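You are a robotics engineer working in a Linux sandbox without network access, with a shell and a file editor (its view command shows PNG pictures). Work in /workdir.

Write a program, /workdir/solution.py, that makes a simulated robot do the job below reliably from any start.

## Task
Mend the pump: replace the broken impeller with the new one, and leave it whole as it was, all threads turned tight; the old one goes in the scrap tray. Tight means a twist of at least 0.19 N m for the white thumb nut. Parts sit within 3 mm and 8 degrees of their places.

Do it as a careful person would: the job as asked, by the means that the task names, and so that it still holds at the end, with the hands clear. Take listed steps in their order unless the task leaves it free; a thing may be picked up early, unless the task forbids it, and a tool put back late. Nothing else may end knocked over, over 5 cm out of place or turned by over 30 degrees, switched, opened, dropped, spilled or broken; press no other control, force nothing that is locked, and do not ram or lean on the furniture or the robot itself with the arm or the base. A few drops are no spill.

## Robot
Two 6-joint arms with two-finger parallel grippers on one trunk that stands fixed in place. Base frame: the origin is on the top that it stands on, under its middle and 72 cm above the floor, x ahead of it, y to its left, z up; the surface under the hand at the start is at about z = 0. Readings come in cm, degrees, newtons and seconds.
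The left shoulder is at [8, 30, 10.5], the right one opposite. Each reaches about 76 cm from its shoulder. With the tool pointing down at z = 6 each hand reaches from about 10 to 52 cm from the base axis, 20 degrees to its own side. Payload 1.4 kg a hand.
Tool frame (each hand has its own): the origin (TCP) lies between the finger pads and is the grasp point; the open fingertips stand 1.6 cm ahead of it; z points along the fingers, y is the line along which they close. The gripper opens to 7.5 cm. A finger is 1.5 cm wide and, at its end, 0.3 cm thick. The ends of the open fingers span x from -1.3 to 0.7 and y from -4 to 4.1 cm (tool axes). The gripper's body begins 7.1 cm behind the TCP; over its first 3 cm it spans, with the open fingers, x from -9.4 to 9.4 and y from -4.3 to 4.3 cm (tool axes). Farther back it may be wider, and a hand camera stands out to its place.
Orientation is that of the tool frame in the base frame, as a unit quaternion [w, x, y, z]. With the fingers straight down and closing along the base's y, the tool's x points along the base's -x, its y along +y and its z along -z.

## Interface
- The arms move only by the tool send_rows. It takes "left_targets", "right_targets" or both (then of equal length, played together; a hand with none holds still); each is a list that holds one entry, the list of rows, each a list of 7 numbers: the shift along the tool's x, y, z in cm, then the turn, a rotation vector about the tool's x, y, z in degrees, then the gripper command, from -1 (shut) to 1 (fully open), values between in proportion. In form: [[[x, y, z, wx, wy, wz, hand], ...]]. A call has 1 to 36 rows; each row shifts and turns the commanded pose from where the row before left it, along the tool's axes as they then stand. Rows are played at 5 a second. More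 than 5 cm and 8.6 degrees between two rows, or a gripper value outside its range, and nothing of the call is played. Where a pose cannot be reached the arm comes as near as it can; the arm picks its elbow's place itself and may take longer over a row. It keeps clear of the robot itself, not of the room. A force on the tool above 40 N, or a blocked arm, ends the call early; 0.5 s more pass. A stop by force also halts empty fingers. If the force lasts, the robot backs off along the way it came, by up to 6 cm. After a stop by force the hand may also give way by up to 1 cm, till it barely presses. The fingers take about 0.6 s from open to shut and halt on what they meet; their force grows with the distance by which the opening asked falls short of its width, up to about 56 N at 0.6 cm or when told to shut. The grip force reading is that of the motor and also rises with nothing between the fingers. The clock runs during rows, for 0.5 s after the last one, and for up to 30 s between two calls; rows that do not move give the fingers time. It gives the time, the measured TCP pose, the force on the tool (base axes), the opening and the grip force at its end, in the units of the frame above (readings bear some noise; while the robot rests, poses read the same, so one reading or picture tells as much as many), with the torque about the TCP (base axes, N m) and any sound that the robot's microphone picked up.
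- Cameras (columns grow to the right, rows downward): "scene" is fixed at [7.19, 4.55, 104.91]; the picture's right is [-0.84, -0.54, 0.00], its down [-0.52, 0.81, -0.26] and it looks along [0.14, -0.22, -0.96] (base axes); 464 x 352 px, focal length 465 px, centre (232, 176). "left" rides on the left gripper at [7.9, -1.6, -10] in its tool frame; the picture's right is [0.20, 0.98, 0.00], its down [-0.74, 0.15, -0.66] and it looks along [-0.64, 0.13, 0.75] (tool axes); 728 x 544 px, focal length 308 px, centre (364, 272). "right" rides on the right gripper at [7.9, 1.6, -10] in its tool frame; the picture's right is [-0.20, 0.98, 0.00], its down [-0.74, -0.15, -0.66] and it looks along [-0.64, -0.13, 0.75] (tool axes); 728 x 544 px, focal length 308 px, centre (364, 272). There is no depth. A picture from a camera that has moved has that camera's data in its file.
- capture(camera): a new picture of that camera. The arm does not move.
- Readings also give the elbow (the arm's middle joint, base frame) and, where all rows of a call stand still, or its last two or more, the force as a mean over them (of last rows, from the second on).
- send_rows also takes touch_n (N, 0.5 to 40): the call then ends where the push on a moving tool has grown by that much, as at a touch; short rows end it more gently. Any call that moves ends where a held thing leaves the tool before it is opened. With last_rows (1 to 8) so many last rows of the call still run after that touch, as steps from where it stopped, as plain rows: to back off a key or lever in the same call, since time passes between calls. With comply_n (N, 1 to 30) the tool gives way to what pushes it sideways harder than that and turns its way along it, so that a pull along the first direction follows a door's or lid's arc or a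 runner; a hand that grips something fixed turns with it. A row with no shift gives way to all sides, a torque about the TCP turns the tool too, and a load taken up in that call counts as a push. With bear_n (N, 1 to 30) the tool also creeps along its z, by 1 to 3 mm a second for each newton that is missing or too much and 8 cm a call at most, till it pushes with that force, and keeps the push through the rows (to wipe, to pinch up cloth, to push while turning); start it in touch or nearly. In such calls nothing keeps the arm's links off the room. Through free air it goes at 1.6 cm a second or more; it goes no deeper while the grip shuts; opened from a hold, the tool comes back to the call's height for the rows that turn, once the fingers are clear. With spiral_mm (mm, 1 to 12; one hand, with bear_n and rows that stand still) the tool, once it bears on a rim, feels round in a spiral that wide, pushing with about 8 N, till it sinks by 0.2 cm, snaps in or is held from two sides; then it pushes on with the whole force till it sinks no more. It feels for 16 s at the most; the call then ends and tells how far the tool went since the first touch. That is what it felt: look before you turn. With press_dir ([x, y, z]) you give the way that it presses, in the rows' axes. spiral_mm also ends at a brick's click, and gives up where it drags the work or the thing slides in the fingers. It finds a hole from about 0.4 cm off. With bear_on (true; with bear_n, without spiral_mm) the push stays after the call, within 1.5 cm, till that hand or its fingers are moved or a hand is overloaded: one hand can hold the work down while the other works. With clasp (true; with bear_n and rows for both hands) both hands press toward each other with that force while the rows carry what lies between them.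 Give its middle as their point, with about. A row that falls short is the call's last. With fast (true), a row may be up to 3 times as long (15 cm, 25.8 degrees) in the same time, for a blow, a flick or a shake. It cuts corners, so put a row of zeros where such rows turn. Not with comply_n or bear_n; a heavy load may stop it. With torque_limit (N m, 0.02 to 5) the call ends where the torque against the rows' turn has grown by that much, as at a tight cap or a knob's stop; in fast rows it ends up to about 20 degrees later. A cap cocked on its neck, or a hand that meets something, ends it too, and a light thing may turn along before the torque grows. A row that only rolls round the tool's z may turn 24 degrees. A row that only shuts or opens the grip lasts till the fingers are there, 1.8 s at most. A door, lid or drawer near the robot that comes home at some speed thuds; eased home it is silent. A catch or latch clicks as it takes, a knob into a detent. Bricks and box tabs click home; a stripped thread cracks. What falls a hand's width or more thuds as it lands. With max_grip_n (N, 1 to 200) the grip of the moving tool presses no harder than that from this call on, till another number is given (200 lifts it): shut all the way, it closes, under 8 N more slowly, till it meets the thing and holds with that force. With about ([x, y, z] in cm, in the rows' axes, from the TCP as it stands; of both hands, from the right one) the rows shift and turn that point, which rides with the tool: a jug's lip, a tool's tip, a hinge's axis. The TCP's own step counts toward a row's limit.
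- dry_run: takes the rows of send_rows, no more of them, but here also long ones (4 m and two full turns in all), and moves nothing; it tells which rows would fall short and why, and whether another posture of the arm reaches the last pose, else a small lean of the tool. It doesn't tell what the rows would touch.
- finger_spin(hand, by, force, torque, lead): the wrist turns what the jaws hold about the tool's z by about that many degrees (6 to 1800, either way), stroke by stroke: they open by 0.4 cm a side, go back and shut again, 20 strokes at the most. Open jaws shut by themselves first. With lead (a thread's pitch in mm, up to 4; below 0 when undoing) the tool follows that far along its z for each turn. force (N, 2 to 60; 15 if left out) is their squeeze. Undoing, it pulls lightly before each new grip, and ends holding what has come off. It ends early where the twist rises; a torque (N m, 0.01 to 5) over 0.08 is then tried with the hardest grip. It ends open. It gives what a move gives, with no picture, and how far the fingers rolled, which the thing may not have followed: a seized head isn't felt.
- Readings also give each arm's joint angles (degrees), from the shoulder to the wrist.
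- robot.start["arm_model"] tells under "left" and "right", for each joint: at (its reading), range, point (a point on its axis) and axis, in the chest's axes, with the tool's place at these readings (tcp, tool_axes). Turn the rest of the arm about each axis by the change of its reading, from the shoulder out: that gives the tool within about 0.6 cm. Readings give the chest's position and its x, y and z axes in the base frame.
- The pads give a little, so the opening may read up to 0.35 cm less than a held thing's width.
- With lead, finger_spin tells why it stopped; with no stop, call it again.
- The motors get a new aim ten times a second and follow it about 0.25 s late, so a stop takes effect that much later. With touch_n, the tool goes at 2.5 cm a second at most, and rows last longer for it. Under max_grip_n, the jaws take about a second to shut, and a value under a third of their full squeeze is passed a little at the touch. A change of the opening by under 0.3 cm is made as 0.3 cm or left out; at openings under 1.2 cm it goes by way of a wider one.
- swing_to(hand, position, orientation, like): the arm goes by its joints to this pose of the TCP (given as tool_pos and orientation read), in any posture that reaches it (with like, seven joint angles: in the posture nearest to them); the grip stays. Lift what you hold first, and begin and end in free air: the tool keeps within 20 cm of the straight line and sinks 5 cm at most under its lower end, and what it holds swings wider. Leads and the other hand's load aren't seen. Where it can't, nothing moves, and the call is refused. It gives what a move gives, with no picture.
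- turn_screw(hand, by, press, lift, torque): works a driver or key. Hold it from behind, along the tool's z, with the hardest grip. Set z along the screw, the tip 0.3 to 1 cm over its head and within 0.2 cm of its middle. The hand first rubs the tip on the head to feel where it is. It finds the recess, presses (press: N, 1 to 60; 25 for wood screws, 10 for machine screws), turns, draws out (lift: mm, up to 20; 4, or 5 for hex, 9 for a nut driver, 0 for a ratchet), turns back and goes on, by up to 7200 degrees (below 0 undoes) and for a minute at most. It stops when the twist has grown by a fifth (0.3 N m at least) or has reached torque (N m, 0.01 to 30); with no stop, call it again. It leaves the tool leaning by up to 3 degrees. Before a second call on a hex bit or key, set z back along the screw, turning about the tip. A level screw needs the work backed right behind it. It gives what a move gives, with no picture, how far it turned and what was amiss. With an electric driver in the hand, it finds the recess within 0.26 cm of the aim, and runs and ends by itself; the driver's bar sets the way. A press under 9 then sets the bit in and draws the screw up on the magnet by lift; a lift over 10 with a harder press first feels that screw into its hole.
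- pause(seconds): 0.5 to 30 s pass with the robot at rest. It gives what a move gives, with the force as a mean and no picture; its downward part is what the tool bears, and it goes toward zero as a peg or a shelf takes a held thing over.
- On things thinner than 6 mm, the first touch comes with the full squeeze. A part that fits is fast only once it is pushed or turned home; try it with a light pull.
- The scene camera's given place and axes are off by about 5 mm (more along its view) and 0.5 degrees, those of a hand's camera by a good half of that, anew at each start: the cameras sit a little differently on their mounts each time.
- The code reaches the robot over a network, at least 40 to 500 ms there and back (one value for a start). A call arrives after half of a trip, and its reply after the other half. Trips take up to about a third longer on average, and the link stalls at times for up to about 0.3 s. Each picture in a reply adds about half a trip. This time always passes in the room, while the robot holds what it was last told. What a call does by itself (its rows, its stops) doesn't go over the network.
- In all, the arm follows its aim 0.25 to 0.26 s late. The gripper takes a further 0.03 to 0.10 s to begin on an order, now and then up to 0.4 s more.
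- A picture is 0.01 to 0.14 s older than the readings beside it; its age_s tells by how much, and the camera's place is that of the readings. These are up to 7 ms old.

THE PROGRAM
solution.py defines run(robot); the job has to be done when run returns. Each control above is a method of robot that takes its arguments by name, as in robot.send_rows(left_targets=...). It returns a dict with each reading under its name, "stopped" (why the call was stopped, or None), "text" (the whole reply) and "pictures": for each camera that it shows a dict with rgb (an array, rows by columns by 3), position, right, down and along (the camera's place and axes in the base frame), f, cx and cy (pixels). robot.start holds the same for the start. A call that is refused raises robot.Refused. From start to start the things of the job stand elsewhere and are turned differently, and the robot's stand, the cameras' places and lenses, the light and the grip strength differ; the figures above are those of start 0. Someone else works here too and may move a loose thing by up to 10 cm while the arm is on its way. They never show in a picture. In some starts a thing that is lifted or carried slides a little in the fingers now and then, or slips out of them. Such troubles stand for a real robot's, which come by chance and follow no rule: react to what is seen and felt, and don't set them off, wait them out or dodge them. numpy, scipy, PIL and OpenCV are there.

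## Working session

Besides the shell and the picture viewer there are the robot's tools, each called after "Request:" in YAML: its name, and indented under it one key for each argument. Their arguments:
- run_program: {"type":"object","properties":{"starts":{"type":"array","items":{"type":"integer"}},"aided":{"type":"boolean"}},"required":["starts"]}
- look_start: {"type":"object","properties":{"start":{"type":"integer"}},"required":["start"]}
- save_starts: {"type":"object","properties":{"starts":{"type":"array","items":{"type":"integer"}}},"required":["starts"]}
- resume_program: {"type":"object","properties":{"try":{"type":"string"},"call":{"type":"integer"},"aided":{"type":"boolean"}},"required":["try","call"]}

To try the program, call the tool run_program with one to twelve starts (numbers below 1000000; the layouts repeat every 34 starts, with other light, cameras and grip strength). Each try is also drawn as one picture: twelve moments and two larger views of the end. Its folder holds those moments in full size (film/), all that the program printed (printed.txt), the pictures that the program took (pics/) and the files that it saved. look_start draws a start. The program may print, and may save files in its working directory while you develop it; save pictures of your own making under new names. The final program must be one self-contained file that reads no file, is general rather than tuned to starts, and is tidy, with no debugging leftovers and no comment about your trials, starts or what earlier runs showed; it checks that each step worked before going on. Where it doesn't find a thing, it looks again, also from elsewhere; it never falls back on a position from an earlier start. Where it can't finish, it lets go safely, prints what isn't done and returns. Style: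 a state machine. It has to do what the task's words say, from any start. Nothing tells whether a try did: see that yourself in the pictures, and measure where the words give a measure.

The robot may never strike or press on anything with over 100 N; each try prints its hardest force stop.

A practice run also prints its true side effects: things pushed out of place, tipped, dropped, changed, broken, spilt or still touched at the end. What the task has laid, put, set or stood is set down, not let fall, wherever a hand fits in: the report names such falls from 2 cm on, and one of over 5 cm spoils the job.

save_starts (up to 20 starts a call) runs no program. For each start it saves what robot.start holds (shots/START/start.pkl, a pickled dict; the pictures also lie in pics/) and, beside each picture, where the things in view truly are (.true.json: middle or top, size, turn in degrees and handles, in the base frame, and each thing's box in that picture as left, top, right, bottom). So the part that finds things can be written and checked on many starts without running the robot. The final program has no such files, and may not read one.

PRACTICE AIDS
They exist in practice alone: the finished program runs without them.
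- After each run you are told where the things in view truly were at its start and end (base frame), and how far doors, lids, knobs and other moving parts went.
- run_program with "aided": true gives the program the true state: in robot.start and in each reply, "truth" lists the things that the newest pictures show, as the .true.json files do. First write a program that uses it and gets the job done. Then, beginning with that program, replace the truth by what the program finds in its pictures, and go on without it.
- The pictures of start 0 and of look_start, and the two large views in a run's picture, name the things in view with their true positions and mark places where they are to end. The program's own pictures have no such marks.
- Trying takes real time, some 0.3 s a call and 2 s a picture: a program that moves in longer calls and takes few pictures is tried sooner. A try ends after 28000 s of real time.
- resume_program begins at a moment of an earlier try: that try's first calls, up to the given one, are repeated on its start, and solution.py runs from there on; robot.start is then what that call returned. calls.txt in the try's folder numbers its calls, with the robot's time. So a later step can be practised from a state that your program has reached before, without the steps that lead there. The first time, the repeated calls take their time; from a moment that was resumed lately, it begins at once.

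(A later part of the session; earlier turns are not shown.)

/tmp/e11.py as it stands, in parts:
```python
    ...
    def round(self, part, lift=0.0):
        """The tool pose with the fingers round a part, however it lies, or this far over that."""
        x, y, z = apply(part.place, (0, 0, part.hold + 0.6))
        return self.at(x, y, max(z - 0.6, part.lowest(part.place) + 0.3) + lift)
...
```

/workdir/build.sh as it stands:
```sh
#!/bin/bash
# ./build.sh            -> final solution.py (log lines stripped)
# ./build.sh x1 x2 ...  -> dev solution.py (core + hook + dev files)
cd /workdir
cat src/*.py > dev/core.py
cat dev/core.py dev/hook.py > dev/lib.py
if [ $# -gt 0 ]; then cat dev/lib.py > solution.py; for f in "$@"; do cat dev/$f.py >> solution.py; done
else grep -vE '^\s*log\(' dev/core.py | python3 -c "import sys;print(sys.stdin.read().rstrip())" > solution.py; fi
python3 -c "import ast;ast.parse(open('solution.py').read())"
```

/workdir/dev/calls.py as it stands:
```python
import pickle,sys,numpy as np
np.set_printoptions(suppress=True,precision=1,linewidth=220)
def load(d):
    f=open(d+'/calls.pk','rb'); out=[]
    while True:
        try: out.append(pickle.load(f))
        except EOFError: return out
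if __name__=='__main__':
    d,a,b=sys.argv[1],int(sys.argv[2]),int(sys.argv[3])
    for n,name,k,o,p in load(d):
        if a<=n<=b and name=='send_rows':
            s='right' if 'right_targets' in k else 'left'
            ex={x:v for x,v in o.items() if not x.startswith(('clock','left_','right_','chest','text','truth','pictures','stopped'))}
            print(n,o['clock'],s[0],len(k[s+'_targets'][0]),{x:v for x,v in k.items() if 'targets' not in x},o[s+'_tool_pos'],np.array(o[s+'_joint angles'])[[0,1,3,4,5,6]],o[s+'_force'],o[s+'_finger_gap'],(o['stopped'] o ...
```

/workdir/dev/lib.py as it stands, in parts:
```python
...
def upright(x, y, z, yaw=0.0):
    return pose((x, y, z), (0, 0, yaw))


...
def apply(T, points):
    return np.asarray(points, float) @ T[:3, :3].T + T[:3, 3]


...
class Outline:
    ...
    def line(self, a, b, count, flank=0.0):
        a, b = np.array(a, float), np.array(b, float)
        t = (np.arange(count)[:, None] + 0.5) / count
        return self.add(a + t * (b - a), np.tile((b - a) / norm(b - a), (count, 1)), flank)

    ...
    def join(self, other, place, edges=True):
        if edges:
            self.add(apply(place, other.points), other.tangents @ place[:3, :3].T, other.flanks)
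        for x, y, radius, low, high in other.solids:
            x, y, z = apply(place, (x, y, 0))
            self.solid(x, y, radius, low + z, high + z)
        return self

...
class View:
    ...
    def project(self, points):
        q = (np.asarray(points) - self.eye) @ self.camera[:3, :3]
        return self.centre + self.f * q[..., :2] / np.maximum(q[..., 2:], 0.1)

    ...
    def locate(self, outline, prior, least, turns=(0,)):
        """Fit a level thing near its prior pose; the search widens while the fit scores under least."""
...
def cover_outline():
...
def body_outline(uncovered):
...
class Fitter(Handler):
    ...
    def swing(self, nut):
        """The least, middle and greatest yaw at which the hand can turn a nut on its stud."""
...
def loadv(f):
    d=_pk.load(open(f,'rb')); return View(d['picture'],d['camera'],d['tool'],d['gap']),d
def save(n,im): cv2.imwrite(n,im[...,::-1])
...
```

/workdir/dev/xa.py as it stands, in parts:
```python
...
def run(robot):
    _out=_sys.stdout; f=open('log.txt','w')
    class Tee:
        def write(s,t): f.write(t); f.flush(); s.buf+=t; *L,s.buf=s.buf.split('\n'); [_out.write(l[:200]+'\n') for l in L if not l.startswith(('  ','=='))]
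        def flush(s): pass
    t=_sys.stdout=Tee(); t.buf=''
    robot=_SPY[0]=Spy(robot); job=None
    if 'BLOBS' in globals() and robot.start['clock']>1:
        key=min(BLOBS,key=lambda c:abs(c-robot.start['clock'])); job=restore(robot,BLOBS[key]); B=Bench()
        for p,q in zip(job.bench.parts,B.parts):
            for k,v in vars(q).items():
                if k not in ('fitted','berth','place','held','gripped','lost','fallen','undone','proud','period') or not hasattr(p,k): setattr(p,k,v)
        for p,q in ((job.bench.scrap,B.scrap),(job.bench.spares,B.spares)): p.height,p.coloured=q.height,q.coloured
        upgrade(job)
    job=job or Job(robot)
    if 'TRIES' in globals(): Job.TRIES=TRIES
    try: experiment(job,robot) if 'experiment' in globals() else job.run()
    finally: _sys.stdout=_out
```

View /tmp/m.png

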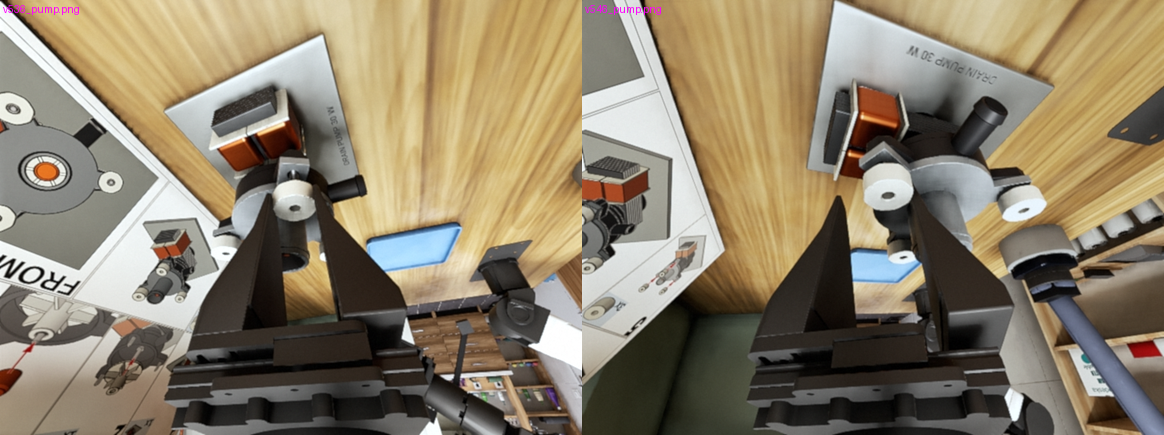

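```bash
cd /workdir && cat > dev/t67.py <<'EOF'
# at which calls did the pump truly move, and what was the arm doing
import sys,glob; sys.path.insert(0,'dev')
from calls import load
import numpy as np
for d in sorted(sum((glob.glob(a) for a in sys.argv[1:]),[])):
    last=None
    try: C=load(d)
    except Exception: continue
    for n,name,k,o,p in C:
        b=[t for t in o.get('truth',[]) or [] if 'body' in t['name']]
        if not b: continue
        v=np.array([*b[0]['centre'][:2],b[0]['yaw']])
        if last is not None:
            dv=v-last[0]; dv[2]=(dv[2]+180)%360-180
            if np.hypot(*dv[:2])>0.45 or abs(dv[2])>3:
                s='right' if 'right_targets' in k else 'left'
                rows=np.array(k[s+'_targets'][0]) if name=='send_rows' else np.zeros((1,7))
                print(d[5:],f'#{last[1]}->{n}',name,dv,'rows',len(rows),'roll',rows[:,5].sum().round(),'|roll|',abs(rows[:,5]).sum().round(),'T',o[s+'_wrist_torque'][2],'F',o[s+'_force'],'tool',o[s+'_tool_pos'],'pump',v)
        last=v,n
EOF
python3 dev/t67.py 'runs/029_*' 'runs/032_*' 'runs/026_*' | cut -c1-220; grep -v "firm\|route\|warmth\|made out" runs/029_start423/log.txt | awk '/#3[0-9] /{f=1} f' | head -14 | cut -c1-200;  grep -v "firm\|route\|warmth\|made out" runs/029_start428/log.txt | awk '/#5[0-9] /{f=1} f' | head -14 | cut -c1-200
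```

```text
026_start404 #423->424 send_rows [0.7 0.6 7. ] rows 14 roll -164.0 |roll| 164.0 T -0.05 F [-1.3, 1.3, -0.6] tool [25.01, 18.01, 10.49] pump [ 30.4  19.1 -20. ]
026_start404 #496->497 send_rows [ 1.2 -4.  76. ] rows 12 roll -147.0 |roll| 147.0 T -1.17 F [-4.6, 1.5, -0.6] tool [33.4, 16.7, 10.73] pump [31.7 15.  56. ]
029_start415 #152->153 send_rows [-0.4 -0.3  0. ] rows 6 roll 1.0 |roll| 1.0 T -0.01 F [-2.9, -2.5, -19.8] tool [28.8, -14.57, 12.15] pump [  29.  -15. -125.]
029_start415 #166->167 send_rows [ 0.3 -0.4 -1. ] rows 10 roll 0.0 |roll| 0.0 T 0.05 F [0.0, 0.4, -1.9] tool [25.8, -12.04, 12.31] pump [  29.3  -15.3 -126. ]
029_start415 #206->207 send_rows [-0.5 -0.3  0. ] rows 5 roll -0.0 |roll| 0.0 T -0.01 F [-3.8, -2.4, -18.5] tool [27.97, -15.45, 12.29] pump [  28.1  -15.9 -123. ]
029_start415 #238->239 send_rows [ 0.3 -0.5 -1. ] rows 7 roll 1.0 |roll| 1.0 T 0.03 F [-1.5, 0.5, -2.2] tool [24.8, -13.3, 12.31] pump [  27.9  -16.6 -124. ]
029_start415 #241->242 send_rows [-0.9  0.1  1. ] rows 9 roll 0.0 |roll| 0.0 T -0.01 F [-0.7, 1.2, -4.8] tool [26.7, -16.14, 11.99] pump [  27.   -16.5 -123. ]
029_start415 #263->264 send_rows [13.1 -3.4 29. ] rows 16 roll -22.0 |roll| 22.0 T 0.02 F [-4.0, -0.6, 9.6] tool [40.21, -19.63, 12.54] pump [ 40.  -19.9 -95. ]
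029_start423 #44->45 send_rows [   7.5   -0.2 -119. ] rows 15 roll 193.0 |roll| 193.0 T -0.01 F [-4.5, -1.8, 6.1] tool [31.87, -17.12, 10.55] pump [ 36.8 -15.3 141. ]
029_start428 #63->64 send_rows [  2.7   2.5 -42. ] rows 15 roll 193.0 |roll| 193.0 T 1.28 F [-10.9, -1.2, -2.2] tool [22.32, -9.56, 10.62] pump [  23.6   -5.3 -171. ]
029_start428 #66->67 send_rows [ 0.4 -0.3  2. ] rows 14 roll -9.0 |roll| 9.0 T -0.05 F [-1.8, -3.0, -2.2] tool [21.78, -10.06, 15.01] pump [  24.1   -5.6 -168. ]
029_start431 #166->167 send_rows [-0.3 -0.5  3. ] rows 7 roll -0.0 |roll| 0.0 T -0.05 F [-1.4, -0.5, -18.9] tool [21.19, -9.27, 12.39] pump [ 21.7 -10.  -38. ]
032_start471 #206->207 send_rows [-0.3 -0.4  0. ] rows 3 roll 0.0 |roll| 0.0 T 0.02 F [-1.6, -2.7, -19.8] tool [20.44, -4.91, 12.05] pump [ 21.2  -5.6 -83. ]
032_start473 #416->417 send_rows [-0.6  0.4  5. ] rows 27 roll 193.0 |roll| 193.0 T 0.03 F [3.8, -3.8, 4.4] tool [29.14, -1.83, 11.04] pump [ 24.4  -3.3 -78. ]
032_start475 #411->412 send_rows [-0.7  0.6 -5. ] rows 16 roll 193.0 |roll| 193.0 T 0.06 F [-8.4, -4.4, -0.3] tool [32.51, -11.42, 10.87] pump [ 35.1 -15.4 -90. ]
032_start475 #544->545 send_rows [-6.9 -2.  85. ] rows 13 roll -155.0 |roll| 155.0 T -0.79 F [-3.9, 0.9, -7.6] tool [33.2, -19.27, 10.74] pump [ 28.2 -17.4  -5. ]
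  #30 see load 0.66 n=115 (19.53 -0.90 2.33 | 0.4 0.1 11.8) | new[19.5,-0.5,3.7]y-168t1
  #32 t=72.2 touch (19.51 -0.73 1.98 | 0.2 -0.3 -65.5) lag=[0. 0. 0.] F=[-1.2  3.2 -0.2] Tz=-0.01 gap=1.62 stopped in row 11 (left hand): the force on the tool changed by as muc  | new[19.4,-0.4,1.5]y
  #34 see new impeller 0.78 n=154 (19.53 -0.77 0.28 | 0.0 0.5 11.8) | new[19.5,-0.4,1.5]y-169t0
  #38 berth [ 39. -34.]
  #38 berth [28.5 -1. ]
  #38 berth [ 42. -22.]
  #38 berth [36. -1.]
  #38 berth [42. -4.]
== take_off_nut #38 t=88.5
  #41 see pump 0.84 n=239 (29.31 -15.39 -0.03 | -0.0 -0.1 -98.2) | body[29.3,-15.1,5.2]y-100t0 cover[30.4,-15.3,10.0]y-100t0 cap[29.3,-15.1,10.3]y-100t0
  #44 t=105.0 stroke (34.62 -16.19 8.63 | -0.3 0.4 124.8) lag=[-0.02 -0.    0.21] F=[-3.3 -2.5  0.8] Tz=-0.02 gap=2.37   | nut[34.7,-16.0,9.3]y99t0
  #46 see pump 0.21 n=271 (28.82 -15.49 0.79 | 1.5 4.2 -102.6) | 
take_off_nut: the pump is not where it was
== back_off #46 t=108.9
  #51 t=103.3 touch (29.61 3.95 1.72 | 0.1 0.4 -48.5) lag=[0. 0. 0.] F=[-2.7  2.6  0.1] Tz=0.03 gap=1.61 stopped in row 10 (left hand): the force on the tool changed by as muc  | new[29.0,3.5,1.5]y-69
  #53 see new impeller 0.66 n=154 (29.66 3.92 0.53 | 1.1 0.2 112.3) | new[29.0,3.5,1.5]y-69t0
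  #57 berth [ 34.5 -19. ]
  #57 berth [16.5  8. ]
  #57 berth [37.5 -4. ]
  #57 berth [ 36. -31.]
  #57 berth [39.   3.5]
== take_off_nut #57 t=121.7
  #60 see pump 0.86 n=287 (20.99 -7.94 -0.08 | -0.1 0.1 -128.5) | body[20.9,-7.8,5.2]y-129t0 cover[21.7,-8.5,10.0]y-129t0 cap[20.9,-7.8,10.3]y-129t0
  #63 t=138.4 stroke (25.21 -11.25 8.64 | -0.2 -0.4 142.8) lag=[-0.02  0.06  0.15] F=[-0.6 -0.6  1.4] Tz=-0.06 gap=2.35   | nut[25.1,-11.2,9.3]y68t0
  #65 see pump 0.19 n=291 (21.33 -7.92 -0.72 | -0.1 -2.6 -128.9) | cover[23.8,-6.3,10.0]y-171t0
take_off_nut: the pump is not where it was
== back_off #65 t=142.3
== survey #67 t=150.2
```

```bash
cd /workdir
cp -r src old/src_run032 2>/dev/null; cat dev/t66.py | head -20; cat dev/ed.py; cat > dev/t68.py <<'EOF'
import sys; sys.path.insert(0,'dev')
from lib import *
import glob,pickle
def job_at(d,n):
    f=max((f for f in glob.glob(d+'/state_*.pk') if int(f.split('state_')[1].split('_')[0])<=n),key=lambda f:int(f.split('state_')[1].split('_')[0]))
    class U(pickle.Unpickler):
        def find_class(s,m,n): return globals()[n] if m=='sol' else super().find_class(m,n)
    return U(open(f,'rb')).load()[0]
if __name__=='__main__':
    ims=[]
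    for d,f in (('032_start450','v327_thumb_nut_1'),('032_start459','v179_cap'),('032_start467','v256_search'),('032_start471','v160_search'),('032_start462','v302_search'),('032_start455','v169_search')):
        v,_=loadv(f'runs/{d}/{f}.pkl'); job=job_at('runs/'+d,int(f[1:4])); b=job.bench
        fit=v.locate(body_outline(False),b.pump,0.8); P=fit.place
        if d.endswith('55'): fit=v.locate(body_outline(False).join(cover_outline(),upright(0,0,7.9)),b.pump,0.8); P=fit.place
        im=cv2.resize(np.clip(255*(v.rgb/255.)**0.6,0,255).astype(np.uint8),None,fx=2,fy=2,interpolation=cv2.INTER_CUBIC)
        def box(x0,x1,y0,y1,z0,z1,c):
            C=np.array([(x,y,z) for x in (x0,x1) for y in (y0,y1) for z in (z0,z1)]); U=((v.project(apply(P,C))+.5)*2).astype(int)
            for i in range(8):
                for j in (1,2,4):
                    if not i&j: cv2.line(im,tuple(map(int,U[i])),tuple(map(int,U[i+j])),c,1)
        box(-8.4,8.4,-6.67,6.67,0.75,0.75,(0,255,0)); box(-3,3,-3,3,1.5,4.2,(255,0,255)); box(3,7.2,-3,3,1,5,(0,255,255))
        c=(v.project(apply(P,(1,0,3)))*2).astype(int); im=np.pad(im,((400,400),(400,400),(0,0)))[c[1]+400-260:c[1]+400+260,c[0]+400-260:c[0]+400+260]
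        ims.append(im); print(d,round(fit.score,2))
    save('/tmp/m.png',np.vstack([np.hstack(ims[:3]),np.hstack(ims[3:])]))
EOF
./build.sh xa; python3 dev/t68.py
```

```text
import sys,glob,re,io,contextlib,pickle
from lib import *
import lib
lib.KEEP[0]=False
class U(pickle.Unpickler):
    def find_class(s,m,n):
        if m=='sol' and n=='_spy': return lambda:None
        return globals()[n] if m=='sol' else super().find_class(m,n)
def job_at(d,n):
    fs=sorted(f for f in glob.glob(d+'/state_*') if int(f.split('_')[2])<n)
    job,_=U(open(fs[-1],'rb')).load(); B=Bench()
    for p,q in zip(job.bench.parts,B.parts):
        for k in ('tilts','warmth','outline','leeway'): setattr(p,k,getattr(q,k))
    return job
if __name__=='__main__':
  for f,src,k,spot in [('runs/030_start428/v189_thumb_nut_3.pkl','runs/029_start428',2,(35.9,-31))]+[(f,'runs/029_start423',4,(33,-28)) for f in sorted(glob.glob('runs/029_start423/v2[45]*_search.pkl'))]:
    v,d=loadv(f); job=job_at(src,174 if k==2 else 243); p=job.bench.parts[k]
    o=io.StringIO()
    with contextlib.redirect_stdout(o): fit=job.main.make_out(v,p,[np.array([*spot,0])] if k==2 else [s for s in grid((10,50),(-50,10),4) if v.shows(s[None])[0]],6 if k==2 else 4,p.tilts)
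    print(f[5:],fit and (round(fit.score,2),round(tilt_of(fit.place)),apply(fit.place,p.outline.middle)),re.findall(r'warmth (.*)',o.getvalue()))
def sub(f,a,b):
    f='/workdir/src/'+f+'.py' if '/' not in f else f
    s=open(f).read(); assert s.count(a)==1,(f,s.count(a),a); open(f,'w').write(s.replace(a,b))
def cut(f,a,b,new):
    f='/workdir/src/'+f+'.py' if '/' not in f else f
    s=open(f).read(); assert s.count(a)==1,(f,s.count(a),a); i=s.index(a); j=s.index(b,i+1) if b else len(s); open(f,'w').write(s[:i]+new+s[j:])Traceback (most recent call last):
  File "/workdir/dev/t68.py", line 12, in <module>
    v,_=loadv(f'runs/{d}/{f}.pkl'); job=job_at('runs/'+d,int(f[1:4])); b=job.bench
                                        ~~~~~~^^^^^^^^^^^^^^^^^^^^^^^
  File "/workdir/dev/t68.py", line 8, in job_at
    return U(open(f,'rb')).load()[0]
           ~~~~~~~~~~~~~~~~~~~~^^
  File "/workdir/dev/t68.py", line 7, in find_class
    def find_class(s,m,n): return globals()[n] if m=='sol' else super().find_class(m,n)
                                  ~~~~~~~~~^^^
KeyError: '_spy'
```

View /tmp/m.png

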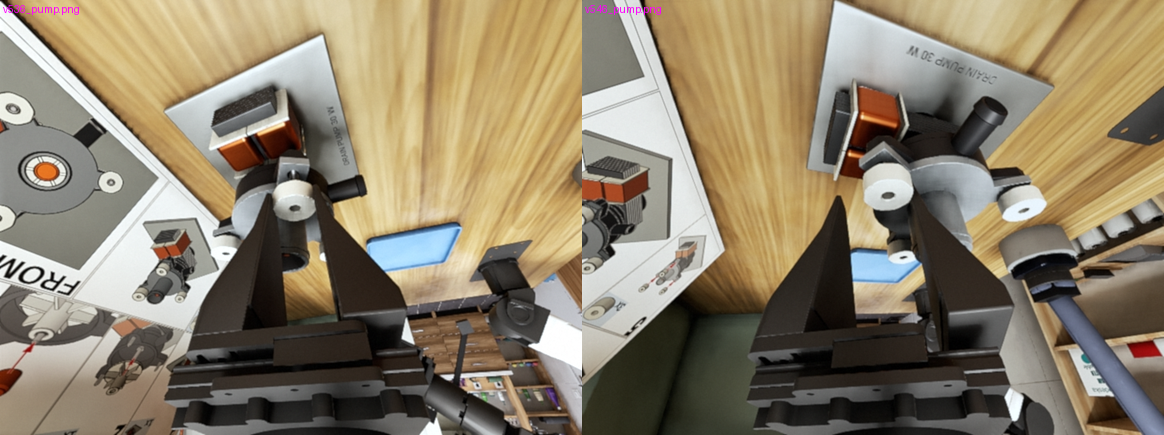

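```bash
cd /workdir && python3 - <<'EOF'
s=open('dev/t68.py').read()
i=s.index('def job_at'); j=s.index("if __name__")
open('dev/t68.py','w').write(s[:i]+'from t66 import job_at\n'+s[j:])
s=open('dev/t66.py').read()
s=s.replace("""        for k in ('tilts','warmth','outline','leeway'): setattr(p,k,getattr(q,k))
""","""        for k,v in vars(q).items():
            if k in ('tilts','warmth','outline','leeway') or not hasattr(p,k): setattr(p,k,v)
    import types
    for w in job.workers: w.arm.robot=types.SimpleNamespace(start=pickle.load(open('shots/7/start.pkl','rb')))
""")
open('dev/t66.py','w').write(s)
EOF
python3 dev/t68.py
```

```text
032_start450 0.91
032_start459 0.85
032_start467 0.87
032_start471 0.99
032_start462 0.93
032_start455 0.87
```

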